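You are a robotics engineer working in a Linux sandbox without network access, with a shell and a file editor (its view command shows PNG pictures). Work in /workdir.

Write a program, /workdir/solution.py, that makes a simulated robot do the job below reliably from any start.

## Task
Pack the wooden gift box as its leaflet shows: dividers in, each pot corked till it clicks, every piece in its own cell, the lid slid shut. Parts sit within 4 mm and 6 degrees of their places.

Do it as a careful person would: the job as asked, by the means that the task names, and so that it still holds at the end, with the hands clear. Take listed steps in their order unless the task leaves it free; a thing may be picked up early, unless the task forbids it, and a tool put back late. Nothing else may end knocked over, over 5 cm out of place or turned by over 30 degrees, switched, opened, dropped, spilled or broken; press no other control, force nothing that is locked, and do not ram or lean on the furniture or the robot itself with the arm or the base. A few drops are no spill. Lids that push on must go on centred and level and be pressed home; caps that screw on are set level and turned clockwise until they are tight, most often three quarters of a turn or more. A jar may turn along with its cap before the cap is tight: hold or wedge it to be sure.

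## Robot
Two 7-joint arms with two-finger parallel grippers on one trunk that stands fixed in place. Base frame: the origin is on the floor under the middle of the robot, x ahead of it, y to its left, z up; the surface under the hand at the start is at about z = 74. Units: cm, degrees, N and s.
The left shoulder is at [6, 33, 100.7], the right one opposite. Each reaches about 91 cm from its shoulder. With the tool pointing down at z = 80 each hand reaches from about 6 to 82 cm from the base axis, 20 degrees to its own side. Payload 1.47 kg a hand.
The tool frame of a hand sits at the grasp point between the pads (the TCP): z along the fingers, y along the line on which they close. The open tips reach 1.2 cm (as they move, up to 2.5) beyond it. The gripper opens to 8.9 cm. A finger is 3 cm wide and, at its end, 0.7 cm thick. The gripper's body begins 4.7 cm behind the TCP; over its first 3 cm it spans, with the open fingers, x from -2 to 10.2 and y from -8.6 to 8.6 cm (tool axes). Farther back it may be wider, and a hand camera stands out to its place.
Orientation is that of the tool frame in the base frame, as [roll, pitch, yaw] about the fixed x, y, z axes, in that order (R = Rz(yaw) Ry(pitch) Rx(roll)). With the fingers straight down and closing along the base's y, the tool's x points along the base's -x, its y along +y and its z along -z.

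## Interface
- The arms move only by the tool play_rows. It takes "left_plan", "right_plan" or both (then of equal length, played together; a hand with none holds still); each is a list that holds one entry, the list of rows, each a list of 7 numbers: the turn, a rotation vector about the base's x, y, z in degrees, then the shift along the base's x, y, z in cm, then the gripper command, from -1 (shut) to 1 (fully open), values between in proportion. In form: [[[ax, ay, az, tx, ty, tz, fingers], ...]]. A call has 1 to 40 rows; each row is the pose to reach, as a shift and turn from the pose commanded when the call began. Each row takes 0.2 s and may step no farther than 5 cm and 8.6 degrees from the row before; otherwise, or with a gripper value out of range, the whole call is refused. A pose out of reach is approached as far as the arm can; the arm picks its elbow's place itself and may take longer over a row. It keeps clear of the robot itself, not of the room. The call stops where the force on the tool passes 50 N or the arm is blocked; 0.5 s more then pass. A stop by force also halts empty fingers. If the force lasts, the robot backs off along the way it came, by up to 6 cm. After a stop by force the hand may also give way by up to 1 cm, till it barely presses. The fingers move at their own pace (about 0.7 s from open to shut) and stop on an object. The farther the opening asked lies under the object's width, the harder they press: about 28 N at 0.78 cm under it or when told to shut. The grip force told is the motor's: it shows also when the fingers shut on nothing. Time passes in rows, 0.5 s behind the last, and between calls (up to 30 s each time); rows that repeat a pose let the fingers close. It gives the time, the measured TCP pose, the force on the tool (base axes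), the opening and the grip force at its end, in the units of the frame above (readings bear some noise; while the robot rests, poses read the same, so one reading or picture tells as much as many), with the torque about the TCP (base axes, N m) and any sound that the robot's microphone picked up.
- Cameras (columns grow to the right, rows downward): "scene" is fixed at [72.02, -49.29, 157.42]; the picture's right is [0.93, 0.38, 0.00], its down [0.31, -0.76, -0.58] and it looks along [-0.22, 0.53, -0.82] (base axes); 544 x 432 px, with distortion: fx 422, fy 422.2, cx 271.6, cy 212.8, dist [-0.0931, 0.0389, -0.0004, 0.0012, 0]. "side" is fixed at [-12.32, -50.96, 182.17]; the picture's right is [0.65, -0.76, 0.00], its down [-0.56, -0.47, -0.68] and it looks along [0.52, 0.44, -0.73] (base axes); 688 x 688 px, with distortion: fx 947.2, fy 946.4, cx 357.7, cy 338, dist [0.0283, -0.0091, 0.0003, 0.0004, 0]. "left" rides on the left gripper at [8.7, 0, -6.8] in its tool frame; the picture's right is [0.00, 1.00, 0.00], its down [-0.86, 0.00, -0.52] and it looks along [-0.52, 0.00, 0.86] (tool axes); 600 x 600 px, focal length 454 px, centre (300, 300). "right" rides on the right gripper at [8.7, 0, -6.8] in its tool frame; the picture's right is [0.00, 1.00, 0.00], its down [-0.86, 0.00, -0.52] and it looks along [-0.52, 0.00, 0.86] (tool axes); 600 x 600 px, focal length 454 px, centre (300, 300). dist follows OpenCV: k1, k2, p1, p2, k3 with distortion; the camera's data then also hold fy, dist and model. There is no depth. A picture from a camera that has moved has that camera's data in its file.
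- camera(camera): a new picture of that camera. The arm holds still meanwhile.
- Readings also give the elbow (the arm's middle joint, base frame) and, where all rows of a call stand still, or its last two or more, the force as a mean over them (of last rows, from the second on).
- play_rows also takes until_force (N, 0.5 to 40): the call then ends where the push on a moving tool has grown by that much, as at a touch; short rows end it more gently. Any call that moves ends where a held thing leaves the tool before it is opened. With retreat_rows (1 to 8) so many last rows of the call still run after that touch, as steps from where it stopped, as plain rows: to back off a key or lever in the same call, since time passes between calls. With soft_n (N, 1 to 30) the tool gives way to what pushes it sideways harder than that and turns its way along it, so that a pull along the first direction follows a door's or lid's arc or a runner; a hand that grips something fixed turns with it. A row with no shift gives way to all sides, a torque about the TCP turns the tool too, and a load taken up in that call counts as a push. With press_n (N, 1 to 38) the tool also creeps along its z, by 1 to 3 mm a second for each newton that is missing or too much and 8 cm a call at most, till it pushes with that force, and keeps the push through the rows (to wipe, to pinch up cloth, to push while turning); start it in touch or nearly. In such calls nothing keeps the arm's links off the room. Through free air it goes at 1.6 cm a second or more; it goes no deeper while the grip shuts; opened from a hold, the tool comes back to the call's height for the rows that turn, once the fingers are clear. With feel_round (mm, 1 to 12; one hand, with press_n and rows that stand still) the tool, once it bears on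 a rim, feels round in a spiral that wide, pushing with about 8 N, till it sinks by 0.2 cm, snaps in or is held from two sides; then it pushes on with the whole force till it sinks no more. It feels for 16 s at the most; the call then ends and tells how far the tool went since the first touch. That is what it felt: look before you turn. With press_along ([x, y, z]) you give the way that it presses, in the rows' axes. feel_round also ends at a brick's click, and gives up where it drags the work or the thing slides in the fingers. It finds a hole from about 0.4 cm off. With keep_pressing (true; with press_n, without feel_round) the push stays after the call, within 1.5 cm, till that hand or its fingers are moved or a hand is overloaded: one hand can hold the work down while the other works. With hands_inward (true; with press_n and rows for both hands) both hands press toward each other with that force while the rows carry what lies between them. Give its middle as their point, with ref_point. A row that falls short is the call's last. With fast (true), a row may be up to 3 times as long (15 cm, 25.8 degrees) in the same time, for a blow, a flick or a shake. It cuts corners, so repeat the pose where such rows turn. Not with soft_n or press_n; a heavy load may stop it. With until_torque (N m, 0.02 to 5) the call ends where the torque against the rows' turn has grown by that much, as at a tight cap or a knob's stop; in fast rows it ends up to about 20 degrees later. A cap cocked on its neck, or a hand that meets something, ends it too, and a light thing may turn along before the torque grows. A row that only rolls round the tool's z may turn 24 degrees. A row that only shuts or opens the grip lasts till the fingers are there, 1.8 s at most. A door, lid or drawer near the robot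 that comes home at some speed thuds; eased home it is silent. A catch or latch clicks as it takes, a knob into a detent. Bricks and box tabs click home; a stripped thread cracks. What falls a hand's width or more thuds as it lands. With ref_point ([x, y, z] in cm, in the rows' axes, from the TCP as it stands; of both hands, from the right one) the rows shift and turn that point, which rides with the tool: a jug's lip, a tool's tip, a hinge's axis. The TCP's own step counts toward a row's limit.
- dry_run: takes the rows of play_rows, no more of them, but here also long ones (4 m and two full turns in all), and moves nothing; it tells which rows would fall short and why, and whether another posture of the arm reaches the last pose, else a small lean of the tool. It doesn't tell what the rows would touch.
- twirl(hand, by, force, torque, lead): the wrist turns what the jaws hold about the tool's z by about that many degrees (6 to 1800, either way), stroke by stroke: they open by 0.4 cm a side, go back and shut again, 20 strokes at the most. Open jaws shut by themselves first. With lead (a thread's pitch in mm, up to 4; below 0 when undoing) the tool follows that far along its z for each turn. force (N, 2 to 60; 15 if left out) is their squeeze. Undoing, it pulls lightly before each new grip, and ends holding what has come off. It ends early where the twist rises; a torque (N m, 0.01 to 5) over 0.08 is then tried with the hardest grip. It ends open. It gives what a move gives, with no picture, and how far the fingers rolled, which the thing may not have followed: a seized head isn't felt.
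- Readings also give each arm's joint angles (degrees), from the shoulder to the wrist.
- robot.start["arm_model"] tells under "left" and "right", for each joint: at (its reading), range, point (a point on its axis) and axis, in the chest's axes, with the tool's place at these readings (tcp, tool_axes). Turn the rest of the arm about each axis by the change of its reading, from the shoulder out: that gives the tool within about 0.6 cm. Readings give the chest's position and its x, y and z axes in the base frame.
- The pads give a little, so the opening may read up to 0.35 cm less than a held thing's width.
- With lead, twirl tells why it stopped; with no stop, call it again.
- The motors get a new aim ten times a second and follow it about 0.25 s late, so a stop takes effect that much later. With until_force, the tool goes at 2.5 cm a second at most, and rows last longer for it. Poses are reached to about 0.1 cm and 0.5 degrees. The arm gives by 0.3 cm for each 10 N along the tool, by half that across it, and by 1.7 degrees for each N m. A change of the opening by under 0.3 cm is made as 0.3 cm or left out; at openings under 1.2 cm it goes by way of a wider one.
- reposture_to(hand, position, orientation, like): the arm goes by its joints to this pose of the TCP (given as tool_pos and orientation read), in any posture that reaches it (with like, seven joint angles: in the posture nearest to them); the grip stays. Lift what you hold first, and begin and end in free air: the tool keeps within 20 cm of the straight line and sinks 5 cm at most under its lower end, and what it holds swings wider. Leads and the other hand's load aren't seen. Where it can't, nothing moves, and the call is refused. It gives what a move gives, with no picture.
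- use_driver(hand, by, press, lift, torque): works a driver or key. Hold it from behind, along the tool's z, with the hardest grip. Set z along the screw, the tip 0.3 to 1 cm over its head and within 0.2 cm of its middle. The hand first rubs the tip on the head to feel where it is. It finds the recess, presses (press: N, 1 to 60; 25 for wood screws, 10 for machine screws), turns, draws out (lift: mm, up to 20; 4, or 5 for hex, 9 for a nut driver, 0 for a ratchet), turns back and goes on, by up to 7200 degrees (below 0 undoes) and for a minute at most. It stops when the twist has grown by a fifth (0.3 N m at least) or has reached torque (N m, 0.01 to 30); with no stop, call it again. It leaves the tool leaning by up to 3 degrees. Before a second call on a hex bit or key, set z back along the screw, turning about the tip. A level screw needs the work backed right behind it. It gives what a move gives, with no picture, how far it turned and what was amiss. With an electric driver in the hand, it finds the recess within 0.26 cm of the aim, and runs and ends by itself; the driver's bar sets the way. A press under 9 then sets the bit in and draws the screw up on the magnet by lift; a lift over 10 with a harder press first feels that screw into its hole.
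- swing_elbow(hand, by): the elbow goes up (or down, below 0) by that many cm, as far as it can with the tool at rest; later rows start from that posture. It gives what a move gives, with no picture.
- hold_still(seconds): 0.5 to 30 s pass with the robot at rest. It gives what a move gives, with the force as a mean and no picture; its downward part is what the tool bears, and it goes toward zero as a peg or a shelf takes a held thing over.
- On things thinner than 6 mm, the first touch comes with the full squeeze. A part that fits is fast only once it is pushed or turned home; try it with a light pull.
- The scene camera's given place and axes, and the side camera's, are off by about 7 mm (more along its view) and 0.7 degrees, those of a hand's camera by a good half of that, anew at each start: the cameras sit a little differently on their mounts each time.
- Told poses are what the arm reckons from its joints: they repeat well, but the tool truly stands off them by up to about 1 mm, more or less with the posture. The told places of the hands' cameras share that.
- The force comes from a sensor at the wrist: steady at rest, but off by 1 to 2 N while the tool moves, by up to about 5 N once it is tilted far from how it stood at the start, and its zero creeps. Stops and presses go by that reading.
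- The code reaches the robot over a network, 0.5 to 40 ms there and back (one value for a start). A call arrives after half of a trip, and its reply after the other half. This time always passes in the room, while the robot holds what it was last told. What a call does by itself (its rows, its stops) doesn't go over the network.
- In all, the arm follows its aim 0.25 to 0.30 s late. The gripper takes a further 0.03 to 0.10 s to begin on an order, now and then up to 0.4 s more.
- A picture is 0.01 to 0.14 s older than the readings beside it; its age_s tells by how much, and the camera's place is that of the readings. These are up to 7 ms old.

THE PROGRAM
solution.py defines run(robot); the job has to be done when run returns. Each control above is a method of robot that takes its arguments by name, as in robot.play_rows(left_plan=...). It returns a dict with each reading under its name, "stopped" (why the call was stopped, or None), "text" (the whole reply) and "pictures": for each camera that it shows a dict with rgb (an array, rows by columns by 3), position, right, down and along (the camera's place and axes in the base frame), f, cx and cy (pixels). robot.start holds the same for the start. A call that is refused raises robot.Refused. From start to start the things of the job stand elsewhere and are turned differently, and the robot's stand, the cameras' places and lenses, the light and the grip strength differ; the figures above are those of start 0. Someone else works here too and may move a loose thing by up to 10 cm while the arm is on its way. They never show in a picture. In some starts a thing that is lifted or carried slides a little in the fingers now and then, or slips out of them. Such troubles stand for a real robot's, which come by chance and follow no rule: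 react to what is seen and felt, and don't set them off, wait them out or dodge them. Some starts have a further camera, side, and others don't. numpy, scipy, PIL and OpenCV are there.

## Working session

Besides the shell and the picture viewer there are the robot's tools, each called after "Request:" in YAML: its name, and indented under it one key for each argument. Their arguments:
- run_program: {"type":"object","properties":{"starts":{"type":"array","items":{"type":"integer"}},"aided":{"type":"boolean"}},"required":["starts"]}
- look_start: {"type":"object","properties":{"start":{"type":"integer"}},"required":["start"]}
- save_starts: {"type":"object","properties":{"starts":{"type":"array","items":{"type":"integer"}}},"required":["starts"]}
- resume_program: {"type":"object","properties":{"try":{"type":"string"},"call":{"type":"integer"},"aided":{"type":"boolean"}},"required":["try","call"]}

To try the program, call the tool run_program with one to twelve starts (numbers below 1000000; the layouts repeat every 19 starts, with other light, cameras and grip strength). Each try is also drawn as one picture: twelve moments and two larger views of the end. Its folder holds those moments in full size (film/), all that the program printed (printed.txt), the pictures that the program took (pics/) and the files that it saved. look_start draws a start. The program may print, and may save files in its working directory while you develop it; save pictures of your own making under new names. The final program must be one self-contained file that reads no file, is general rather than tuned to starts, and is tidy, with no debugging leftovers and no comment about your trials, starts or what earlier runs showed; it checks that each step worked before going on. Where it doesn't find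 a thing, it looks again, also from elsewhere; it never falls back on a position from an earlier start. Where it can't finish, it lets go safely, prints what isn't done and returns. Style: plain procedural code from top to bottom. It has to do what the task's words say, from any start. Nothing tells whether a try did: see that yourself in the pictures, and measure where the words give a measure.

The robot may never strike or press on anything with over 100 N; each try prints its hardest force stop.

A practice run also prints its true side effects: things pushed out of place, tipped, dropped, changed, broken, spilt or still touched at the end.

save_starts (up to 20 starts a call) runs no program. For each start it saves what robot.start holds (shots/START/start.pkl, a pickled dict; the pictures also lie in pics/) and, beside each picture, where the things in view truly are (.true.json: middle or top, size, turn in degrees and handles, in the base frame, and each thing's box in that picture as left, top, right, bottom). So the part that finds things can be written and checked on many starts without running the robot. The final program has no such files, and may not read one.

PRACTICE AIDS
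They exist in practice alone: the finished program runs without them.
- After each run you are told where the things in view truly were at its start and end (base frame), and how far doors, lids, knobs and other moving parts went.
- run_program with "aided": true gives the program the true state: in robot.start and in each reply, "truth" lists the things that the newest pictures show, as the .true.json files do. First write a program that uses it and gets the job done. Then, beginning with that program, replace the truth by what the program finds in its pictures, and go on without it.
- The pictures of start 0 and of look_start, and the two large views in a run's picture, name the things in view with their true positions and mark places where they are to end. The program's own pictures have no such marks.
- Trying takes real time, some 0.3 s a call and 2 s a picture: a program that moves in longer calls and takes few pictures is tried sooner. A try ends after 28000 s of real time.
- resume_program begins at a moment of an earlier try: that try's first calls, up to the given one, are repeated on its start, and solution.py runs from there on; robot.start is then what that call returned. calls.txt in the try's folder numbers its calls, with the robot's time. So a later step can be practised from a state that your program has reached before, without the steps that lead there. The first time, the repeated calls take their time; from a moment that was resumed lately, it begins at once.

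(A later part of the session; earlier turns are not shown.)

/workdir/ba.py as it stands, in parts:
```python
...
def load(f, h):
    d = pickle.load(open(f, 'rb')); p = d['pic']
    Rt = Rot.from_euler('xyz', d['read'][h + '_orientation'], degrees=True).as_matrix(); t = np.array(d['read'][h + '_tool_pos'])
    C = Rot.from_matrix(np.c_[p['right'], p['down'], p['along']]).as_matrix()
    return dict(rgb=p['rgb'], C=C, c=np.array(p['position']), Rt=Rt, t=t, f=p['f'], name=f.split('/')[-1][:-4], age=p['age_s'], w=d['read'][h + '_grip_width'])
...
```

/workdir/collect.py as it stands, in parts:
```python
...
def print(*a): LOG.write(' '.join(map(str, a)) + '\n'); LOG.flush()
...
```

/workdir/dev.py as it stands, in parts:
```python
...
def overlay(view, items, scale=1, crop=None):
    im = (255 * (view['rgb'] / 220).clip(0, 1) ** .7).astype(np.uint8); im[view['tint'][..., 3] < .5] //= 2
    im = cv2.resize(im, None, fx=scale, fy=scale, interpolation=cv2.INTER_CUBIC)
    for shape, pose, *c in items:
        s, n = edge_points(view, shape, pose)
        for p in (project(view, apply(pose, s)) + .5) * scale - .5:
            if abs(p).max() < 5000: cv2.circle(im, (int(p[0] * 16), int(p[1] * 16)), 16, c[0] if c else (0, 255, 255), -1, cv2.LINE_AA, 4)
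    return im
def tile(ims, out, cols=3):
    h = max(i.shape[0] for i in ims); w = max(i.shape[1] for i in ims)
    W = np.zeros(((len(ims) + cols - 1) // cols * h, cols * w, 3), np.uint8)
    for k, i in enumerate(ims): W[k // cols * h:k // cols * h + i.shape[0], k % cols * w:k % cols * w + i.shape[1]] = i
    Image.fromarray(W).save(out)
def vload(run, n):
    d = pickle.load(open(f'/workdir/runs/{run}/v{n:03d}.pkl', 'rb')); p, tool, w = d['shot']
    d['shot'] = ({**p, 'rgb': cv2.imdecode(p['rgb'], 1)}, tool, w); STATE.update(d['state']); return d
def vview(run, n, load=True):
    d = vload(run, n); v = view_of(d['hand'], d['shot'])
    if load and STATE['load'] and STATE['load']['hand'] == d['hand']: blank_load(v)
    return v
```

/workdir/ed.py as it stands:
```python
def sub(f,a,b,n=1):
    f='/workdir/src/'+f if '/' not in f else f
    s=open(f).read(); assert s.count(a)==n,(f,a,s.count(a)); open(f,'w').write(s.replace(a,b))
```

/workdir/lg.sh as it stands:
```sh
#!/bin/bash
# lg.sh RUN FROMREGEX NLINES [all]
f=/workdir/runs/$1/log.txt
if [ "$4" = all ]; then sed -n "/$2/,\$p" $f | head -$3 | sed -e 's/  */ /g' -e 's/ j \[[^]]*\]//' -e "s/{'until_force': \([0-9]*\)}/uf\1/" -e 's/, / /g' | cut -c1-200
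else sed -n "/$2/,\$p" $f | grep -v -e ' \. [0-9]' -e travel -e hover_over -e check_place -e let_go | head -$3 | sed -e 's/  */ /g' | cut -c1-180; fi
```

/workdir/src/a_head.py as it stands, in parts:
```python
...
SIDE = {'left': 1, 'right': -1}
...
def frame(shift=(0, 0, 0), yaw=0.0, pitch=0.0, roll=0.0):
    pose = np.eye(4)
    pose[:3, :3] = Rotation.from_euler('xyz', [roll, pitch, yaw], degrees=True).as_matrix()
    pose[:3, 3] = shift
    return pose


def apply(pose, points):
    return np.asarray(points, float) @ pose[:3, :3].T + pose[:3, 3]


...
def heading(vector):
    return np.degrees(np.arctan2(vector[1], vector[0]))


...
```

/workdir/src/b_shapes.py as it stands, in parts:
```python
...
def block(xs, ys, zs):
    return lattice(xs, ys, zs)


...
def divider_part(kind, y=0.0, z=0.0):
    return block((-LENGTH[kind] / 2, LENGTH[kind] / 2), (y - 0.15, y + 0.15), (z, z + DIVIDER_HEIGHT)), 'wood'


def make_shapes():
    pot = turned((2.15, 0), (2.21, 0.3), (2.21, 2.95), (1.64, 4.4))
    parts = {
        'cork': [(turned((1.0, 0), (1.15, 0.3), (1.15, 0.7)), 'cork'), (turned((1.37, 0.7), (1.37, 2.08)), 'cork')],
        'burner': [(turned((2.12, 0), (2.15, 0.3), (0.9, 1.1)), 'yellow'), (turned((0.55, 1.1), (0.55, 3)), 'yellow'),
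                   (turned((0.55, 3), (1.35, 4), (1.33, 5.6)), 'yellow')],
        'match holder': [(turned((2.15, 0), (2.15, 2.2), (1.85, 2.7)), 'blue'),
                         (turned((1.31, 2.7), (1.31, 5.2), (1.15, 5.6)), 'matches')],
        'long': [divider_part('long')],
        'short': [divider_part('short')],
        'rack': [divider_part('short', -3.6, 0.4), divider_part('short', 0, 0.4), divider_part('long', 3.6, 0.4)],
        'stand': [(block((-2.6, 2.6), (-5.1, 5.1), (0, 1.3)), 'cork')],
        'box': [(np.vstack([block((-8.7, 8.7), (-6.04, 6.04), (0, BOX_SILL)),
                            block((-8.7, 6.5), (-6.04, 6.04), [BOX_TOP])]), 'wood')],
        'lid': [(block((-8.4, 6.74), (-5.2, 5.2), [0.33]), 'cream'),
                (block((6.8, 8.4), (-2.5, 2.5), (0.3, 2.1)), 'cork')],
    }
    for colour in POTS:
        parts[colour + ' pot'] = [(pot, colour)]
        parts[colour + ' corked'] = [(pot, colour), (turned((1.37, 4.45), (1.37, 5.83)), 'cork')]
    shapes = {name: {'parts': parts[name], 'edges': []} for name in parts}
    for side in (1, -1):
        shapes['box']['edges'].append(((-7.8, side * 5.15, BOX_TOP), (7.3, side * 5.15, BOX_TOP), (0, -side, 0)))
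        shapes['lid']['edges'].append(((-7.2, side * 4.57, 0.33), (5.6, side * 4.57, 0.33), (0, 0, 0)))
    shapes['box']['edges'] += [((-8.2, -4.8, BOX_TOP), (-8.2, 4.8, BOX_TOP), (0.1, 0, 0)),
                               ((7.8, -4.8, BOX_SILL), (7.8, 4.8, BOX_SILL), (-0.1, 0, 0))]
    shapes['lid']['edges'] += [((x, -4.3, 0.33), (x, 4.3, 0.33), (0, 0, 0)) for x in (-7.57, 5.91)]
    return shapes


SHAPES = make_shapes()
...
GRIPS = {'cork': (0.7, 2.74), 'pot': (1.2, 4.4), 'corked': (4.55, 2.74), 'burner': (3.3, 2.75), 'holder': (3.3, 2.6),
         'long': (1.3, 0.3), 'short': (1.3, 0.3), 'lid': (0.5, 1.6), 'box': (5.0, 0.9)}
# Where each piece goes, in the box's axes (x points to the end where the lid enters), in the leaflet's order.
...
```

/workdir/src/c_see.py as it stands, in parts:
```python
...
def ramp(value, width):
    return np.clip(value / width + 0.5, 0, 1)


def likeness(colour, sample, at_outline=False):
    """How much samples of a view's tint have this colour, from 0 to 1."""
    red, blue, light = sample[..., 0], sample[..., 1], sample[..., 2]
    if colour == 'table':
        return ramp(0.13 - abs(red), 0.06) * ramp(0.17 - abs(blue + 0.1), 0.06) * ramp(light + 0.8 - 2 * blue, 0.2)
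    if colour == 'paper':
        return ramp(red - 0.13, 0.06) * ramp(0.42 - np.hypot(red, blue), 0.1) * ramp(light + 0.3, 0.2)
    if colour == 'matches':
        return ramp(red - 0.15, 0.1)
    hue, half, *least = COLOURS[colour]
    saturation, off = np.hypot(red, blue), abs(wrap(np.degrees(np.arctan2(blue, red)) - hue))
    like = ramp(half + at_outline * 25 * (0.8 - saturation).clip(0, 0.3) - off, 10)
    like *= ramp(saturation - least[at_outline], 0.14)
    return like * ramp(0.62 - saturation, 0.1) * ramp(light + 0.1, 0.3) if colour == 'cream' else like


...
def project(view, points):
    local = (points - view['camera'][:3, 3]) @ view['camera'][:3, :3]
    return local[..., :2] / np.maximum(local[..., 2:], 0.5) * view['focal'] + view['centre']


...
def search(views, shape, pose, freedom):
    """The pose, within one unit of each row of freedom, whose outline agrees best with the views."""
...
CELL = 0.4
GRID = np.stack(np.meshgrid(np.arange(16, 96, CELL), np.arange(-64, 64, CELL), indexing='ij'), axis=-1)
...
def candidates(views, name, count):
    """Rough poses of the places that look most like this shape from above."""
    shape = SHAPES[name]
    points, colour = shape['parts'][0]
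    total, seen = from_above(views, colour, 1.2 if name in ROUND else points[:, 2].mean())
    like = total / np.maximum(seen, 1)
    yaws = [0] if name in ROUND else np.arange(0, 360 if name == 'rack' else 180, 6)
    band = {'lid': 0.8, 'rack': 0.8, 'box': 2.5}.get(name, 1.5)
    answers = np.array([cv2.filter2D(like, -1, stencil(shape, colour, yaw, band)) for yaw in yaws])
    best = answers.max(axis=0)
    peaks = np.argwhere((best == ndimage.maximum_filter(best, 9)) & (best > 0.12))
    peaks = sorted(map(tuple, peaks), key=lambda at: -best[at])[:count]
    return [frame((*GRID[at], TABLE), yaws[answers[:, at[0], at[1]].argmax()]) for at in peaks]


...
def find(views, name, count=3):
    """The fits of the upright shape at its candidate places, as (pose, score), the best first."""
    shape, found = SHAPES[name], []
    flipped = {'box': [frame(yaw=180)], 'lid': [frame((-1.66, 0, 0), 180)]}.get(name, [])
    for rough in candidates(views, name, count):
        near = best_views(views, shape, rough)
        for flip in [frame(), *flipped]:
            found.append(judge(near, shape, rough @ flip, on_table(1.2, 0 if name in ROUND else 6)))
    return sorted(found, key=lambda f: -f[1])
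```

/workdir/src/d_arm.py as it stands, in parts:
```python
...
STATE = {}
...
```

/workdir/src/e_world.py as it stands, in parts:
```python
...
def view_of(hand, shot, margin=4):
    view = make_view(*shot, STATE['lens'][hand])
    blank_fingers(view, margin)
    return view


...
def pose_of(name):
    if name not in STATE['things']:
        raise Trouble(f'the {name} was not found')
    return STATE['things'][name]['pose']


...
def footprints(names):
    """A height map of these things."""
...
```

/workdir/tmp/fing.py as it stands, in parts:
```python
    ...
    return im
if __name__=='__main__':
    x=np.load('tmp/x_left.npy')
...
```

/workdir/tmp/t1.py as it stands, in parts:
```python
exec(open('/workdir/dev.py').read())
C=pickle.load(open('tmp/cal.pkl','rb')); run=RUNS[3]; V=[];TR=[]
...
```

```bash
cd /workdir && cat > tmp/map.py <<'EOF'
exec(open('/workdir/dev.py').read())
def draw_map(S, extra=()):
    STATE.update(S); H = STATE['clutter']; F = footprints(STATE['things'])
    im = np.dstack([255 - F * 25, 255 - H.clip(0, 10) * 20 - F * 15, 255 - H.clip(0, 10) * 20]).clip(0, 255).astype(np.uint8)
    im = cv2.resize(im, None, fx=2, fy=2, interpolation=cv2.INTER_NEAREST)
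    px = lambda p: tuple(int(round(v)) for v in ((np.asarray(p)[:2] - GRID[0, 0])[::-1] / CELL * 2))
    for h in SIDE: cv2.circle(im, px((6, 33 * SIDE[h])), int(69 / CELL * 2), (0, 160, 0))
    for n in ('box', 'lid'):
        if n in STATE['things']: cv2.arrowedLine(im, px(pose_of(n)[:3, 3]), px(apply(pose_of(n), (25 if n == 'box' else 8, 0, 0))), (255, 0, 0), 1, tipLength=.1)
    for p in extra: cv2.polylines(im, [np.array([px(q) for q in apply(p, [(-8.7, -6, 0), (8.7, -6, 0), (25, 0, 0), (8.7, 6, 0), (-8.7, 6, 0)])])], True, (255, 0, 255))
    im = im[::-1, ::-1].copy()
    for n in STATE['things']:
        x, y = px(pose_of(n)[:3, 3]); cv2.putText(im, n[0] if 'cork' not in n else n[-1], (im.shape[1] - x - 4, im.shape[0] - y + 3), 0, .4, (0, 0, 0))
    return im
if __name__ == '__main__' and len(sys.argv) > 1:
    ims = []
    for r in sys.argv[1:]:
        im = draw_map(pickle.load(open(sorted(glob.glob(f'/workdir/runs/{r}/s*.pkl'))[0] if '/' not in r else f'/workdir/runs/{r}.pkl', 'rb'))); cv2.putText(im, r, (5, 15), 0, .5, (0, 0, 0)); ims.append(im)
    tile(ims, '/workdir/tmp/a.png', 3)
EOF
python3 tmp/map.py 010_start{1,2,3,4,5,6,7,8,9,10,11,12}
```

```text
(no output)
```

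View /workdir/tmp/a.png

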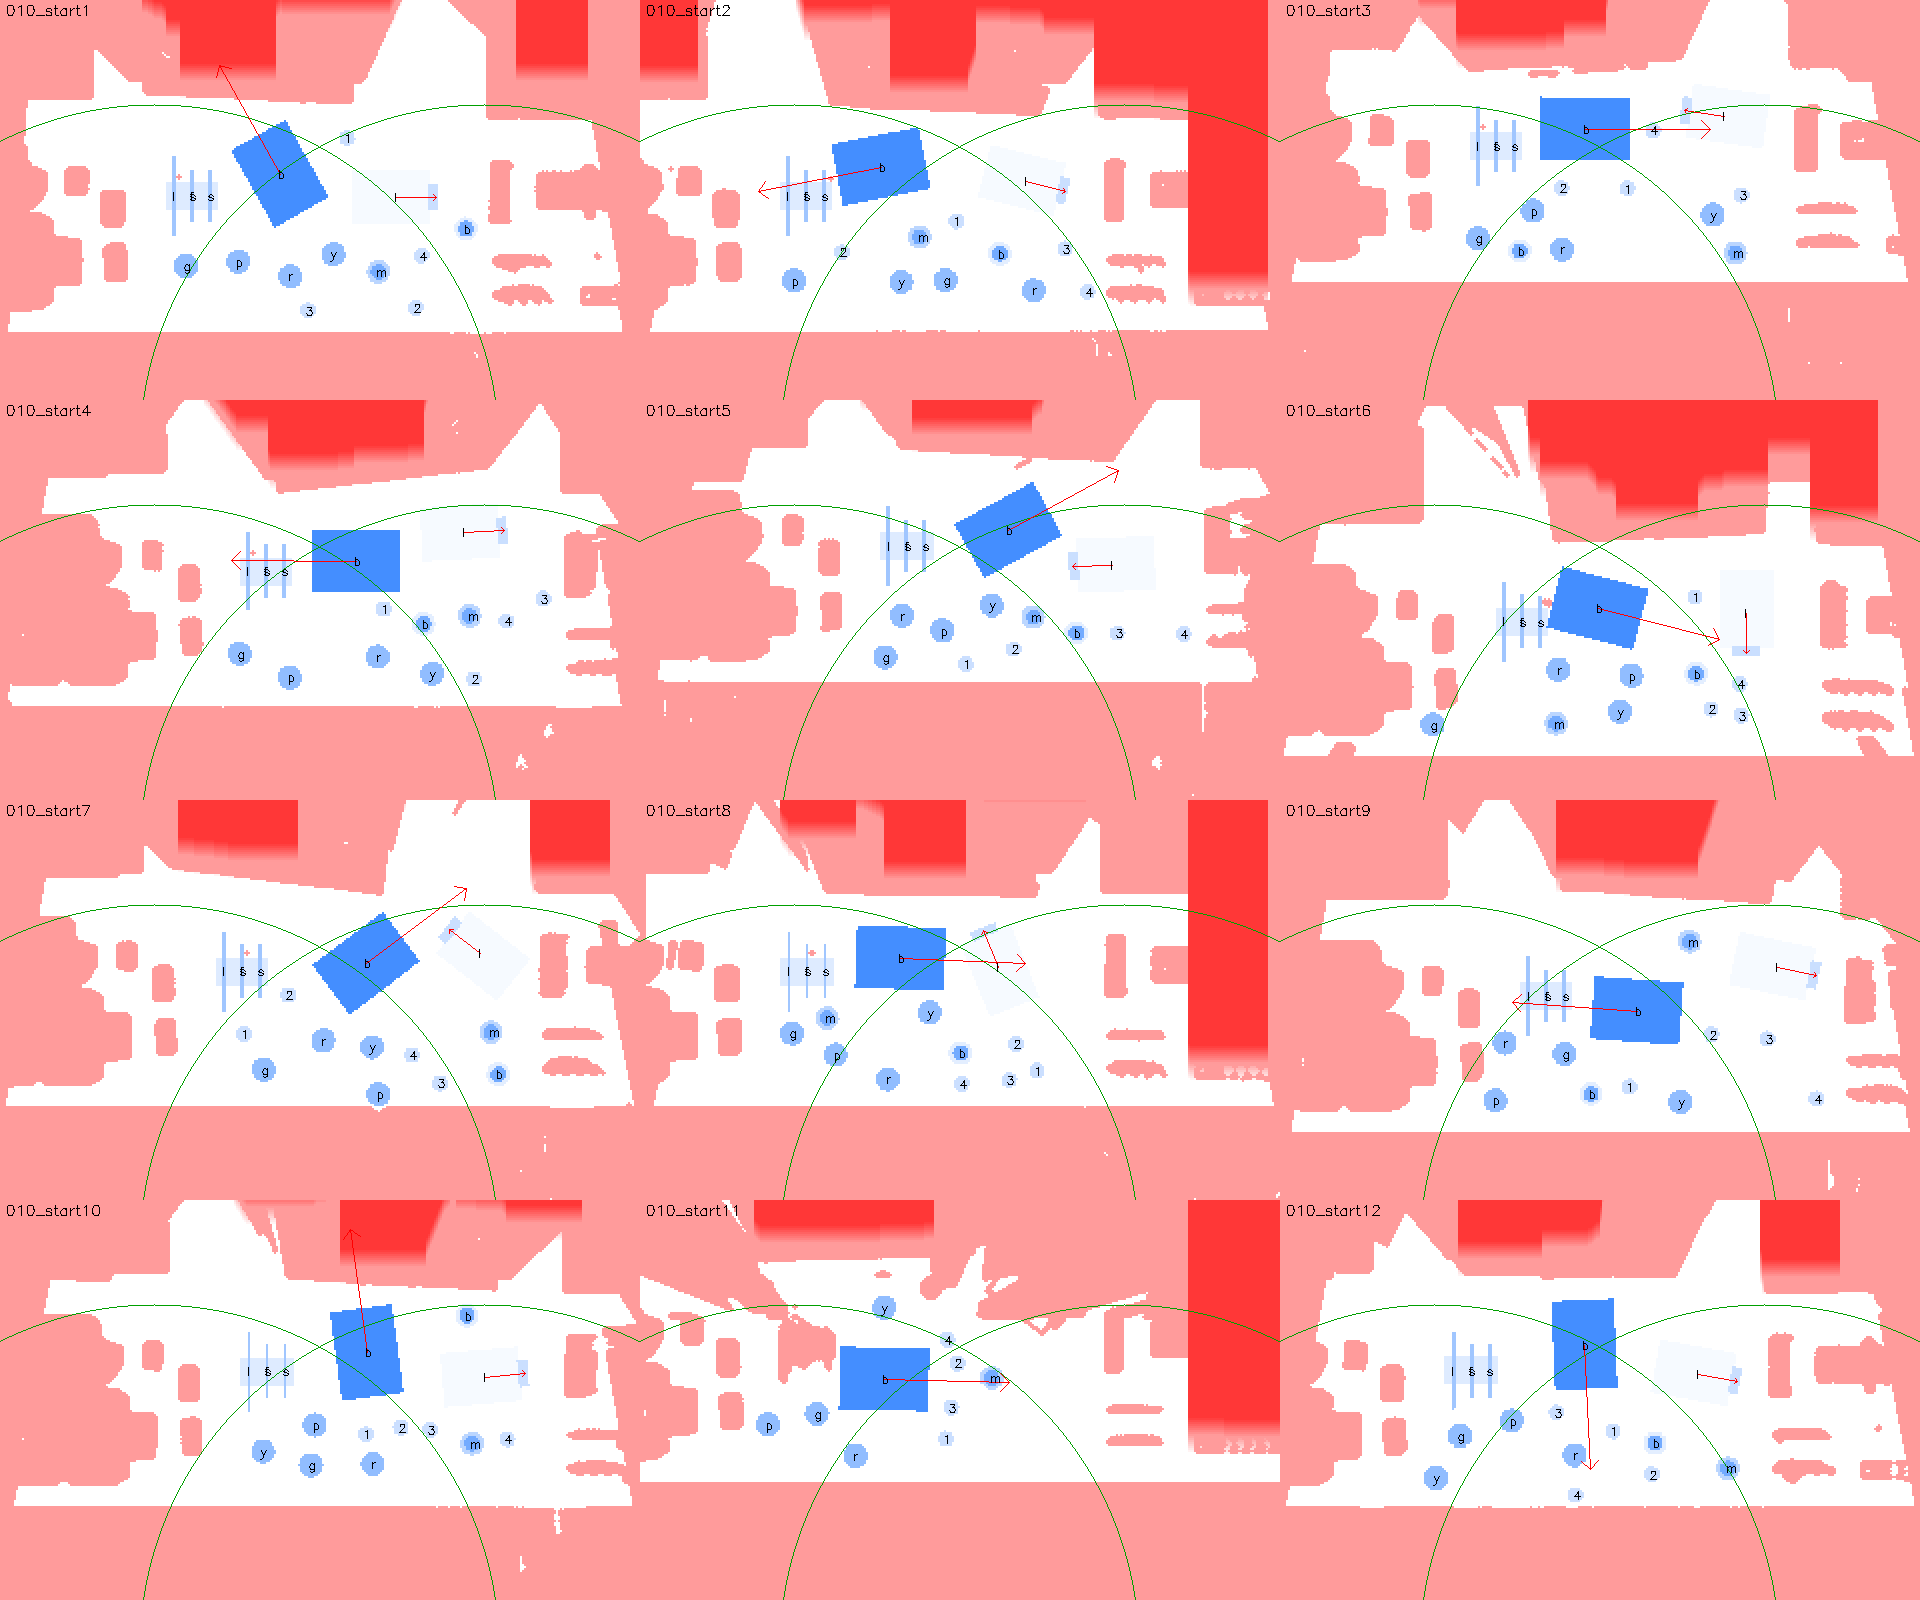

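```bash
cd /workdir
./lg.sh 010_start11 'find box' 42 | cut -c1-130 | grep -v ' pic '; python3 - <<'EOF'
exec(open('/workdir/dev.py').read())
ims=[]
for run,n in (('010_start7',14),('010_start7',9),('010_start7',10),('010_start7',11),('010_start7',12),('010_start7',13)):
    v=vview(run,n); 
    b=frame((63.1,-9.3,74),-53); c=project(v,apply(b,[(7.3,5.4,7),(7.3,-5.4,7)]))
    for q in c:
        x,y=q.round().astype(int)
        if 50<x<550 and 50<y<550: ims.append(cv2.resize((255*(v['rgb'][y-50:y+50,x-50:x+50]/200).clip(0,1)**.7).astype(np.uint8),None,fx=3,fy=3,interpolation=cv2.INTER_CUBIC))
tile(ims[:8],'tmp/a.png',4)
EOF
```

```text
 34.5 find box (60.4 15.0 -92) 0.61 (60.4 15.1 88) 0.59
 48.2 calibrate . [60.39 15.00 74.00 y-91.6 t0.0] -> ([0.21 0.09 1.24 y0.2 t0.2] [60.03 15.05 74.00 y-91.4 t0.0] 0.86)
 48.2 calibrate . [60.39 15.00 74.00 y88.4 t0.0] -> ([0.18 0.09 1.25 y0.2 t0.2] [60.02 15.07 74.00 y88.7 t0.0] 0.66)
 64.1 calibrate . [60.39 15.00 74.00 y-91.6 t0.0] -> ([-0.15 0.05 0.80 y-0.1 t0.5] [60.00 14.95 74.00 y-91.5 t0.0] 0.91)
 64.1 calibrate . [60.39 15.00 74.00 y88.4 t0.0] -> ([0.24 0.02 0.82 y-0.2 t0.6] [60.01 15.33 74.00 y88.2 t0.0] 0.70)
 64.1 survey .
 64.1 find box (60.0 14.9 -91) 0.90 (60.0 15.3 89) 0.78
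 64.1 find lid (76.6 -14.6 -128) 0.87 (77.6 -13.3 52) 0.87
 64.1 find burner (78.0 5.8 0) 0.67 (74.2 14.9 0) 0.38
 64.1 find match holder (60.3 -6.4 0) 0.81 (93.6 6.4 0) 0.09
 64.1 find red pot (44.7 20.7 0) 0.83 (62.6 45.5 0) 0.26
 64.1 find green pot (53.0 28.4 0) 0.64
 64.1 find yellow pot (74.2 14.9 0) 0.84 (78.2 5.7 0) 0.63
 64.1 find purple pot (50.9 38.3 0) 0.70
 64.1 find rack (54.0 62.3 -1) 0.08 (96.0 9.3 0) 0.08
 64.1 find cork (54.3 1.6 0) 0.89 (48.0 2.7 0) 0.89 (63.1 0.4 0) 0.88 (67.8 2.3 0) 0.81 (70.9 -19.2 0) 0.38 (73.4 -20.9 0) 0.30
 64.1 note_things . -> ['long divider', 'first short divider', 'second short divider']
 115.0 find box (60.0 14.9 -91) 0.91 (60.0 14.9 88) 0.76
 115.0 find lid (76.7 -14.6 -128) 0.86 (77.7 -13.3 52) 0.74
 115.0 find burner (77.9 5.7 0) 0.71 (74.3 15.0 0) 0.39
 115.0 find match holder (60.2 -6.4 0) 0.83 (95.8 6.2 0) 0.07
 115.0 find red pot (44.7 20.8 0) 0.78 (65.5 45.3 0) 0.21
```

View /workdir/tmp/a.png

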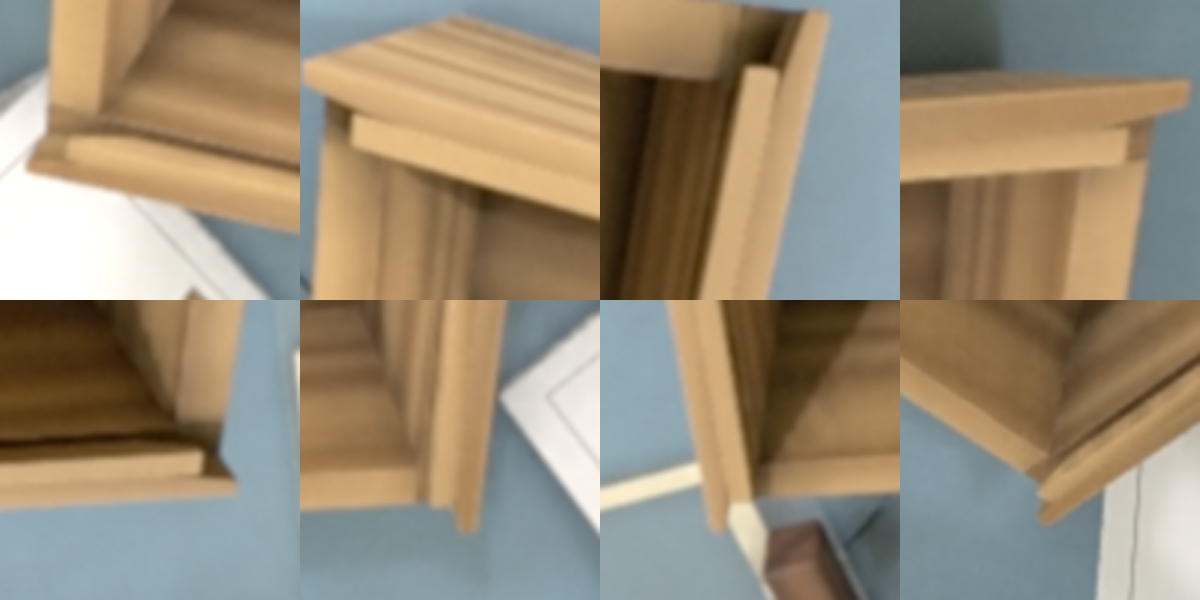

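```bash
cd /workdir && python3 - <<'EOF'
exec(open('/workdir/dev.py').read())
run='010_start11'; S=pickle.load(open(sorted(glob.glob(f'runs/{run}/s*.pkl'))[0],'rb')); ims=[]
for n in (1,2,3,4,6,7):
    d=vload(run,n); STATE['lens']=S['lens']; v=view_of(d['hand'],d['shot'])
    ims.append(cv2.resize(overlay(v,[(SHAPES['rack'],frame((66.5,30.5,74)))]),(400,400),interpolation=cv2.INTER_AREA))
tile(ims,'tmp/a.png',3)
EOF
```

```text
(no output)
```

View /workdir/tmp/a.png

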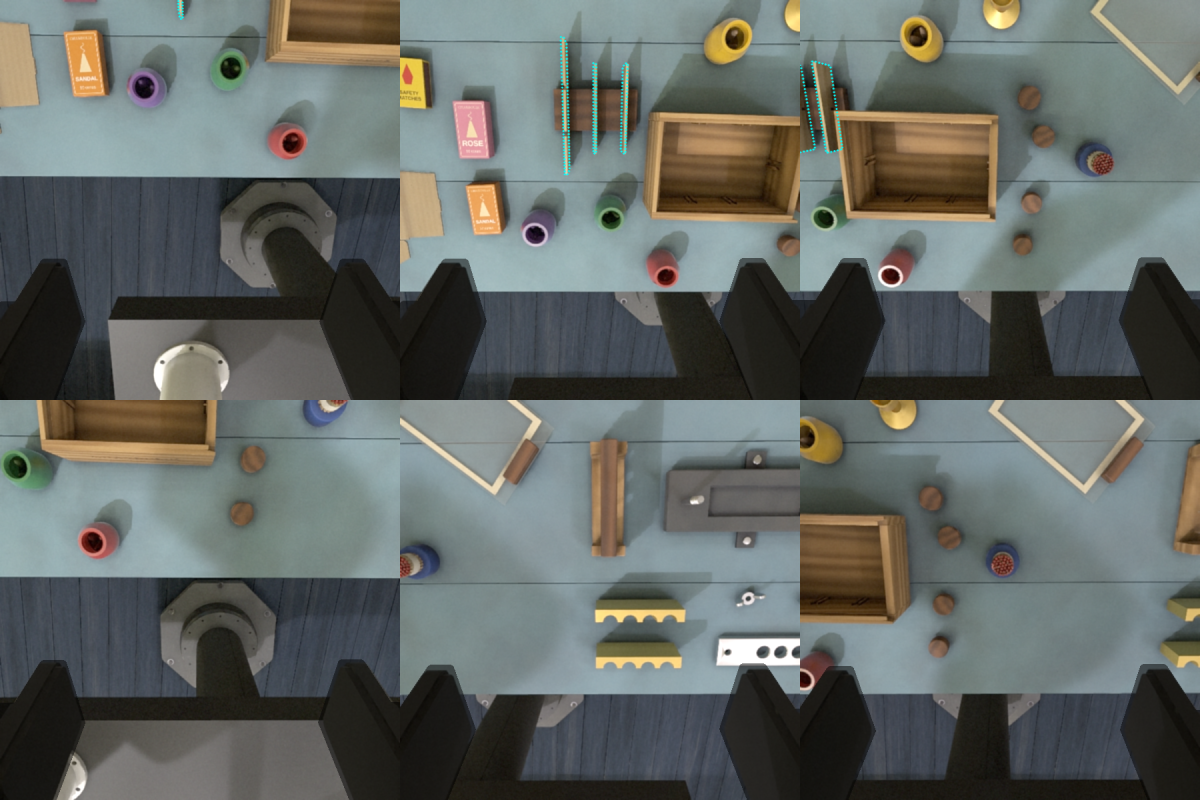

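```bash
cd /workdir && ./lg.sh 010_start8 '146.5 .*HELD' 13 all | cut -c1-150; echo; ./lg.sh 010_start11 '456.9 .*HELD' 20 all | cut -c1-150;  echo; grep -B5 -m1 'TROUBLE' runs/010_start10/log.txt | sed 's/  */ /g' | cut -c1-150; echo; grep -B12 -m1 'TROUBLE' runs/010_start12/log.txt | sed 's/  */ /g' | cut -c1-150 | grep -v ' \. '; grep -h -A14 -m1 'TROUBLE' runs/010_start12/log.txt >/dev/null; grep 'find cork' runs/010_start12/log.txt | cut -c1-120
```

```text
 146.5 HELD short divider [-0.06 -0.08 0.29] tilt 3 yaw -0.2
 146.5 fit ['box'] ([65.59 12.80 74.00 y-119.9 t0.0] 0.81) moved [-0.08 0.01 -0.01 0. ] err [-0.01 -0.1 0.04] 0.1
 146.5 check_place left box -> 0.03
 147.5 . 107 play l 2 [64.57 15.43 86.64 y-187.8 t0.3] w 0.29 F [0.0 0.0 -0.2] M [0.0 0.0 0.01] 
 150.4 . 108 play l 12 uf4 [64.46 15.44 82.41 y-187.9 t0.3] w 0.29 F [-0.2 0.0 -0.4] M [0.0 -0.03 0.01] 
 150.4 feel left [64.54 15.42 82.47 y-187.9 t0.0] 4 -> -0.06
 152.7 . 109 play l 9 [64.85 16.32 82.48 y-209.5 t0.5] w 0.32 F [0.4 0.4 0.1] M [-0.08 -0.11 0.08] 
 155.1 . 110 play l 19 uf10 [64.99 16.28 81.41 y-210.0 t0.5] w 0.29 F [-0.7 0.2 2.4] M [-0.11 -0.15 -0.01] stopped in row 9 (left hand): the force on 
 155.1 feel left [64.84 16.29 77.92 y-209.9 t0.0] 10 0.25 -> 3.49
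 155.1 TROUBLE the first short divider did not slide into its slots
 155.1 give_up_load
 155.9 . 111 play l 1 [64.85 16.30 83.32 y-210.0 t0.2] w 0.29 F [-0.1 0.2 0.0] M [-0.04 -0.03 0.0] 
 155.9 set_down left [52.80 17.60 74.00 y-30.0 t0.0]

 456.9 HELD brass burner [0.1 0.03 1.71] tilt 1 yaw 51.8
 456.9 fit ['box'] ([60.00 15.03 74.00 y-91.1 t0.0] 0.89) moved [ 0. 0.01 -0.04 0. ] err [-0. -0.07 0.04] -0.1
 456.9 check_place left box -> 0.04
 457.9 . 326 play l 2 [57.36 15.12 88.56 y-181.3 t0.7] w 2.75 F [0.0 0.2 -1.0] M [-0.03 -0.01 -0.01] 
 461.3 . 327 play l 14 uf5 [57.43 15.05 82.14 y-181.3 t0.3] w 2.75 F [-0.6 0.3 2.1] M [0.03 0.03 0.01] 
 461.3 feel left [57.40 15.07 81.99 y-181.1 t0.3] 5 0.50 -> 0.15
 462.4 . 328 play l 10 uf4 [57.43 15.05 82.14 y-181.3 t0.4] w 2.75 F [0.3 0.3 0.3] M [0.0 -0.05 -0.01] stopped in row 3 (left hand): the force on the 
 462.4 feel left [57.40 15.07 80.24 y-181.1 t0.3] 4 0.20 -> 1.90
 462.4 TROUBLE the burner did not go down into its cell
 462.4 give_up_load
 463.2 . 329 play l 1 [57.40 15.07 84.05 y-181.3 t0.2] w 2.75 F [0.1 0.5 -0.9] M [-0.06 0.03 0.0] 
 463.2 set_down left [49.60 14.40 74.00 y88.7 t0.0]
 463.2 travel left [49.65 14.38 81.09 y-181.3 t0.3]
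 465.2 . 330 play l 7 [49.63 14.32 88.28 y-181.3 t0.4] w 2.75 F [1.9 0.8 -0.2] M [-0.01 -0.06 -0.01] 
 466.7 . 331 play l 5 [50.75 13.82 84.03 y-181.2 t0.7] w 2.75 F [-0.6 -0.7 44.6] M [0.44 0.62 0.02] 
 467.6 . 332 play l 3 [50.72 13.88 84.03 y-181.2 t0.5] w 2.75 F [-2.4 1.2 2.8] M [-0.01 0.14 0.01] stopped in row 2 (left hand): the force on the tool
 467.6 TROUBLE the left hand was stopped on its way
 468.5 . 333 play l 1 [50.81 13.73 84.00 y-181.2 t0.7] w 3.23 F [-1.3 -0.4 2.6] M [0.0 0.07 0.03] 
 469.5 . 334 play l 2 [50.75 13.82 89.99 y-181.2 t0.8] w 3.23 F [0.2 0.4 -0.3] M [-0.07 0.01 -0.01] 
 470.6 . 335 play l 1 [50.79 13.87 89.99 y-181.2 t0.8] w 8.9 F [0.1 0.3 -0.4] M [-0.04 0.0 -0.01] 

 146.3 travel right [59.10 5.42 90.00 y-180.1 t0.0]
 150.4 . 98 repo r [59.16 5.38 89.95 y-180.1 t0.2] w 2.29 F [-0.4, -0.4, -0.1] M [0.05, -0.05, -0.01] j [1, -1, 36] 
 151.4 . 99 play r 2 [59.02 5.46 90.07 y-180.1 t0.4] w 2.29 F [-0.3, 0.1, -0.4] M [0.0, -0.05, -0.01] j [1, -1, 36] 
 151.4 pic 23 right
 151.4 travel right [59.13 15.42 90.00 y-180.1 t0.0]
 151.4 TROUBLE there is no free way for the right hand

 423.0 fit_piece purple pot
 423.0 cork purple pot
 423.0 take left cork 2 [0.00 -0.00 3.13 y-210.0 t0.0] 2.74
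 424.0 hover_over left cork 2 .
 424.0 travel left [40.88 -10.56 80.71 y-210.0 t0.0]
 430.1 pic 56 left
 430.1 fit ['cork'] ([40.88 -10.56 74.00 y0.0 t0.0] 0.00) moved [0. 0. 0. 0.] err [-2.12 6.74 0.04] 94.0
 430.1 TROUBLE the cork 2 is not where it was
  65.5   find cork (49.5 -2.8 0) 0.91 (40.9 -10.6 0) 0.88 (53.3 8.5 0) 0.86 (36.8 4.7 0) 0.82 (58.5 -26.5 0) 0.38 (61.2 
 465.8   find cork (43.0 -17.4 0) 0.89 (61.1 -26.9 0) 0.39 (58.5 -26.5 0) 0.38 (46.2 41.1 0) 0.24 (65.7 -2.0 0) 0.22 (50
```

```bash
cd /workdir && python3 - <<'EOF'
import re,glob
R={}
for f in sorted(glob.glob('runs/010_*/log.txt')):
    held=None;last=None
    for l in open(f):
        m=re.search(r'HELD (.*?) \[(.*)\] tilt (\d+)',l)
        if m: held=(m[1],float(m[2].split()[2])-(.7 if 'pot' in m[1] else 0))
        m=re.search(r'feel .*-> (.*)',l)
        if m and held: last=float(m[1])
        if ('let_go' in l or 'TROUBLE' in l) and held:
            if last is not None: R.setdefault('pot' if 'pot' in held[0] else held[0],[]).append(f'{last-held[1]:.2f}')
            held=last=None
for k,v in R.items(): print(k,' '.join(v))
EOF
grep -h -B3 -A1 'HEARD snap' runs/010_*/log.txt | grep HEARD | sed -E 's/.*(\{[^}]*\}).*F (\[[^]]*\]).*/\1/' | sort | uniq -c; grep -h "press_n" runs/010_start{1,3,4}/log.txt | sed 's/  */ /g' | cut -c1-150 | head -20
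```

```text
long divider 0.40 0.35 0.40 0.35 0.36 0.33 0.36 0.34 0.33 0.39 0.45
short divider 0.36 0.36 0.35 0.31 0.30 0.34 0.32 0.38 0.34 0.39 0.36 0.36 0.32 0.37 3.20 0.34 0.41
cork 0.53 0.55 0.59 0.51 0.51 0.52 0.58 0.51 0.49 0.51 0.59 0.54 0.55 0.57 0.63 0.56 0.51 0.51 0.54 0.57 0.50 0.50 0.52 0.56 0.50 0.51 0.51 0.58 0.49 0.48
pot 0.94 0.88 0.87 0.85 0.86 0.92 0.87 0.80 0.81 0.90 0.84 0.95 0.76 0.94 0.90 0.93 0.95 1.01 0.88 0.86 0.92 0.86 0.86 0.80 0.96 0.85 0.93 0.87 0.84 0.80
brass burner 0.13 0.19 0.09 0.17 0.29 0.10 0.10 0.13
match holder 0.22 0.26 0.20 0.17 0.17 0.19 0.20
sliding lid -0.33 -1.16 -0.20 -0.13 11.04 -0.13 -0.11
     12 {'press_n': 20}
     13 {'press_n': 30}
      5 {'press_n': 38}
 219.8 . 154 play l 8 {'press_n': 20} [40.66 5.67 82.39 y-269.8 t0.2] w 0.0 F [-6.0, 4.9, 20.5] M [0.24, 0.21, 0.02] j [4, -1, -51] 
 221.9 . 155 play l 8 {'press_n': 30} [40.68 5.64 82.36 y-269.8 t0.4] w 0.0 F [-8.1, 7.1, 29.7] M [0.27, 0.32, 0.01] j [4, -1, -51] 
 224.1 . 156 play l 8 {'press_n': 38} [40.73 5.60 82.26 y-269.7 t0.4] w 0.0 F [-11.1, 8.7, 37.5] M [0.44, 0.35, 0.03] j [4, -1, -51] HEARD snap
 277.8 . 197 play l 8 {'press_n': 20} [42.67 26.63 82.36 y89.7 t0.1] w 0.0 F [-6.0, 0.8, 18.8] M [0.08, 0.24, -0.01] j [-14, -2, -79] 
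 279.9 . 198 play l 8 {'press_n': 30} [42.72 26.63 82.27 y89.7 t0.2] w 0.0 F [-10.4, 0.3, 31.1] M [0.11, 0.33, 0.01] j [-14, -2, -79] HEARD snap
 413.6 . 289 play l 8 {'press_n': 20} [45.21 -2.96 82.38 y60.2 t0.4] w 0.0 F [-4.5, 5.1, 19.9] M [0.17, 0.21, -0.01] j [-1, 1, -78] 
 415.8 . 290 play l 8 {'press_n': 30} [45.31 -3.08 82.31 y59.7 t0.5] w 0.0 F [-7.1, 6.7, 29.3] M [0.27, 0.27, 0.02] j [-1, 0, -78] HEARD snap
 474.9 . 330 play r 8 {'press_n': 20} [43.41 16.28 82.32 y-190.1 t0.5] w 0.0 F [-4.5, -5.9, 19.3] M [-0.09, 0.08, 0.01] j [7, -5, 66] 
 477.1 . 331 play r 8 {'press_n': 30} [43.49 16.41 82.25 y-190.1 t0.7] w 0.0 F [-6.1, -9.0, 29.6] M [-0.19, 0.2, 0.03] j [7, -5, 66] HEARD snap
 230.7 . 158 play l 8 {'press_n': 20} [46.12 7.35 82.26 y90.0 t0.4] w 0.0 F [-5.8, 4.7, 19.9] M [0.15, 0.17, 0.02] j [27, -11, -49] HEARD snap
 284.6 . 197 play l 8 {'press_n': 20} [48.40 24.33 82.26 y-269.7 t0.1] w 0.0 F [-6.7, 1.7, 19.3] M [0.09, 0.22, 0.02] j [5, -1, -78] HEARD snap
 390.8 . 271 play r 8 {'press_n': 20} [52.99 -22.60 82.35 y-240.0 t0.3] w 0.0 F [-6.5, -2.8, 19.6] M [0.02, 0.18, 0.0] j [3, -1, 74] 
 392.9 . 272 play r 8 {'press_n': 30} [53.05 -22.57 82.25 y-240.0 t0.3] w 0.0 F [-10.0, -3.0, 30.4] M [0.01, 0.31, 0.02] j [3, -1, 73] HEARD snap
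 444.6 . 311 play r 8 {'press_n': 20} [53.84 13.49 82.40 y-210.1 t0.6] w 0.0 F [-4.4, -5.3, 19.7] M [-0.15, 0.19, 0.02] j [8, -6, 78] 
 446.7 . 312 play r 8 {'press_n': 30} [53.95 13.55 82.31 y-210.0 t0.9] w 0.0 F [-6.8, -7.6, 29.9] M [-0.18, 0.29, 0.03] j [8, -6, 77] HEARD snap
 241.4 . 157 play r 8 {'press_n': 20} [44.54 -11.62 82.39 y-189.6 t0.2] w 0.0 F [-6.3, -4.4, 19.4] M [-0.11, 0.17, -0.01] j [15, -3, 41] 
 243.5 . 158 play r 8 {'press_n': 30} [44.57 -11.61 82.27 y-189.6 t0.1] w 0.0 F [-9.2, -6.4, 29.9] M [-0.18, 0.26, 0.03] j [15, -3, 41] HEARD snap
 296.4 . 197 play r 8 {'press_n': 20} [45.16 16.12 82.44 y-190.2 t0.6] w 0.0 F [-3.8, -5.7, 19.7] M [-0.21, 0.14, 0.02] j [19, -15, 70] 
 298.5 . 198 play r 8 {'press_n': 30} [45.28 16.32 82.45 y-190.2 t0.9] w 0.0 F [-6.0, -8.1, 30.1] M [-0.27, 0.25, 0.01] j [19, -15, 70] 
 300.7 . 199 play r 8 {'press_n': 38} [45.33 16.36 82.36 y-190.1 t0.9] w 0.0 F [-7.8, -10.2, 37.2] M [-0.29, 0.35, 0.04] j [19, -15, 70] HEARD snap
```

```bash
cd /workdir && cp -r src src_v1 && python3 - <<'EOF'
exec(open('ed.py').read())
# ---- shapes
sub('b_shapes.py',"""    parts = {
        'cork'""","""    stand = block((-2.6, 2.6), (-5.1, 5.1), (0, 1.3)), 'cork'
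    parts = {
        'cork'""")
sub('b_shapes.py',"""        'rack': [divider_part('short', -3.6, 0.4), divider_part('short', 0, 0.4), divider_part('long', 3.6, 0.4)],
        'stand': [(block((-2.6, 2.6), (-5.1, 5.1), (0, 1.3)), 'cork')],
""","""        'stand': [stand],
        'rack': [stand, *(divider_part(kind, y, 0.4) for kind, y in (('short', -3.6), ('short', 0), ('long', 3.6)))],
""")
sub('b_shapes.py',"'box': (5.0, 0.9)","'box': (6.3, 0.9)")
sub('c_see.py',"""    if colour == 'paper':
        return ramp(red - 0.13, 0.06) * ramp(0.42 - np.hypot(red, blue), 0.1) * ramp(light + 0.3, 0.2)
""","")
sub('c_see.py',"np.arange(0, 360 if name == 'rack' else 180, 6)","np.arange(0, 180, 6)")
sub('c_see.py',"{'lid': 0.8, 'rack': 0.8, 'box': 2.5}","{'lid': 0.8, 'box': 2.5}")
sub('c_see.py',"{'box': [frame(yaw=180)], 'lid'","{'box': [frame(yaw=180)], 'rack': [frame(yaw=180)], 'lid'")
EOF
cat > tmp/t1.py <<'EOF'
exec(open('/workdir/dev.py').read())
for s in range(1,13):
    run=f'010_start{s}'; S=pickle.load(open(sorted(glob.glob(f'runs/{run}/s*.pkl'))[0],'rb')); V=[]
    for n in range(1,17):
        d=vload(run,n); STATE['lens']=S['lens']; V.append(view_of(d['hand'],d['shot']))
    print(s,[(*p[:2,3].round(1).tolist(),round(heading(p[:3,0])),round(float(k),2)) for p,k in find(V,'rack',5)[:4]])
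EOF
python3 tmp/t1.py
```

```text
1 [(56.7, 57.0, 89, 0.2), (56.7, 57.0, -91, 0.19), (79.7, 3.0, -2, 0.17), (79.5, 3.2, 180, 0.15)]
2 [(43.7, 46.3, 92, 0.16), (59.5, 64.6, 175, 0.15), (59.2, 64.5, 0, 0.15), (45.0, 46.4, -87, 0.15)]
3 [(66.5, -41.7, 90, 0.27), (66.5, -41.7, -90, 0.27), (67.5, 53.1, -110, 0.18), (70.0, -41.7, -89, 0.18)]
4 [(60.5, -51.7, 90, 0.19), (60.0, -52.2, -90, 0.17), (63.8, -51.7, 91, 0.14), (66.7, -52.7, 6, 0.13)]
5 [(66.5, 10.5, 0, 0.7), (66.5, 10.5, 180, 0.56), (69.2, -51.8, -90, 0.1), (69.2, -51.8, 89, 0.1)]
6 [(51.4, -46.8, -90, 0.15), (53.7, -46.8, -91, 0.15), (51.4, -46.8, 90, 0.14), (90.2, -11.2, -26, 0.14)]
7 [(61.5, 15.5, 0, 0.67), (61.6, 15.5, 180, 0.53), (60.0, -46.7, -92, 0.18), (63.8, -46.9, 90, 0.13)]
8 [(63.7, -31.7, -90, 0.16), (60.5, -31.8, -90, 0.16), (63.7, -31.7, 90, 0.16), (60.0, -31.7, 90, 0.14)]
9 [(56.5, -51.8, 90, 0.15), (62.8, -54.9, -162, 0.15), (56.5, -51.8, -90, 0.12), (61.3, -53.6, 14, 0.12)]
10 [(61.5, 10.4, 0, 0.7), (61.6, 10.4, 180, 0.56), (61.5, -52.0, -93, 0.2), (61.5, -52.0, 87, 0.2)]
11 [(69.1, -31.6, 90, 0.19), (69.2, -31.6, -90, 0.18), (65.9, -31.6, 90, 0.18), (65.9, -31.6, -90, 0.16)]
12 [(61.6, 25.5, 0, 0.67), (61.6, 25.5, 180, 0.54), (63.8, -36.6, -90, 0.15), (48.1, 50.3, 89, 0.14)]
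```

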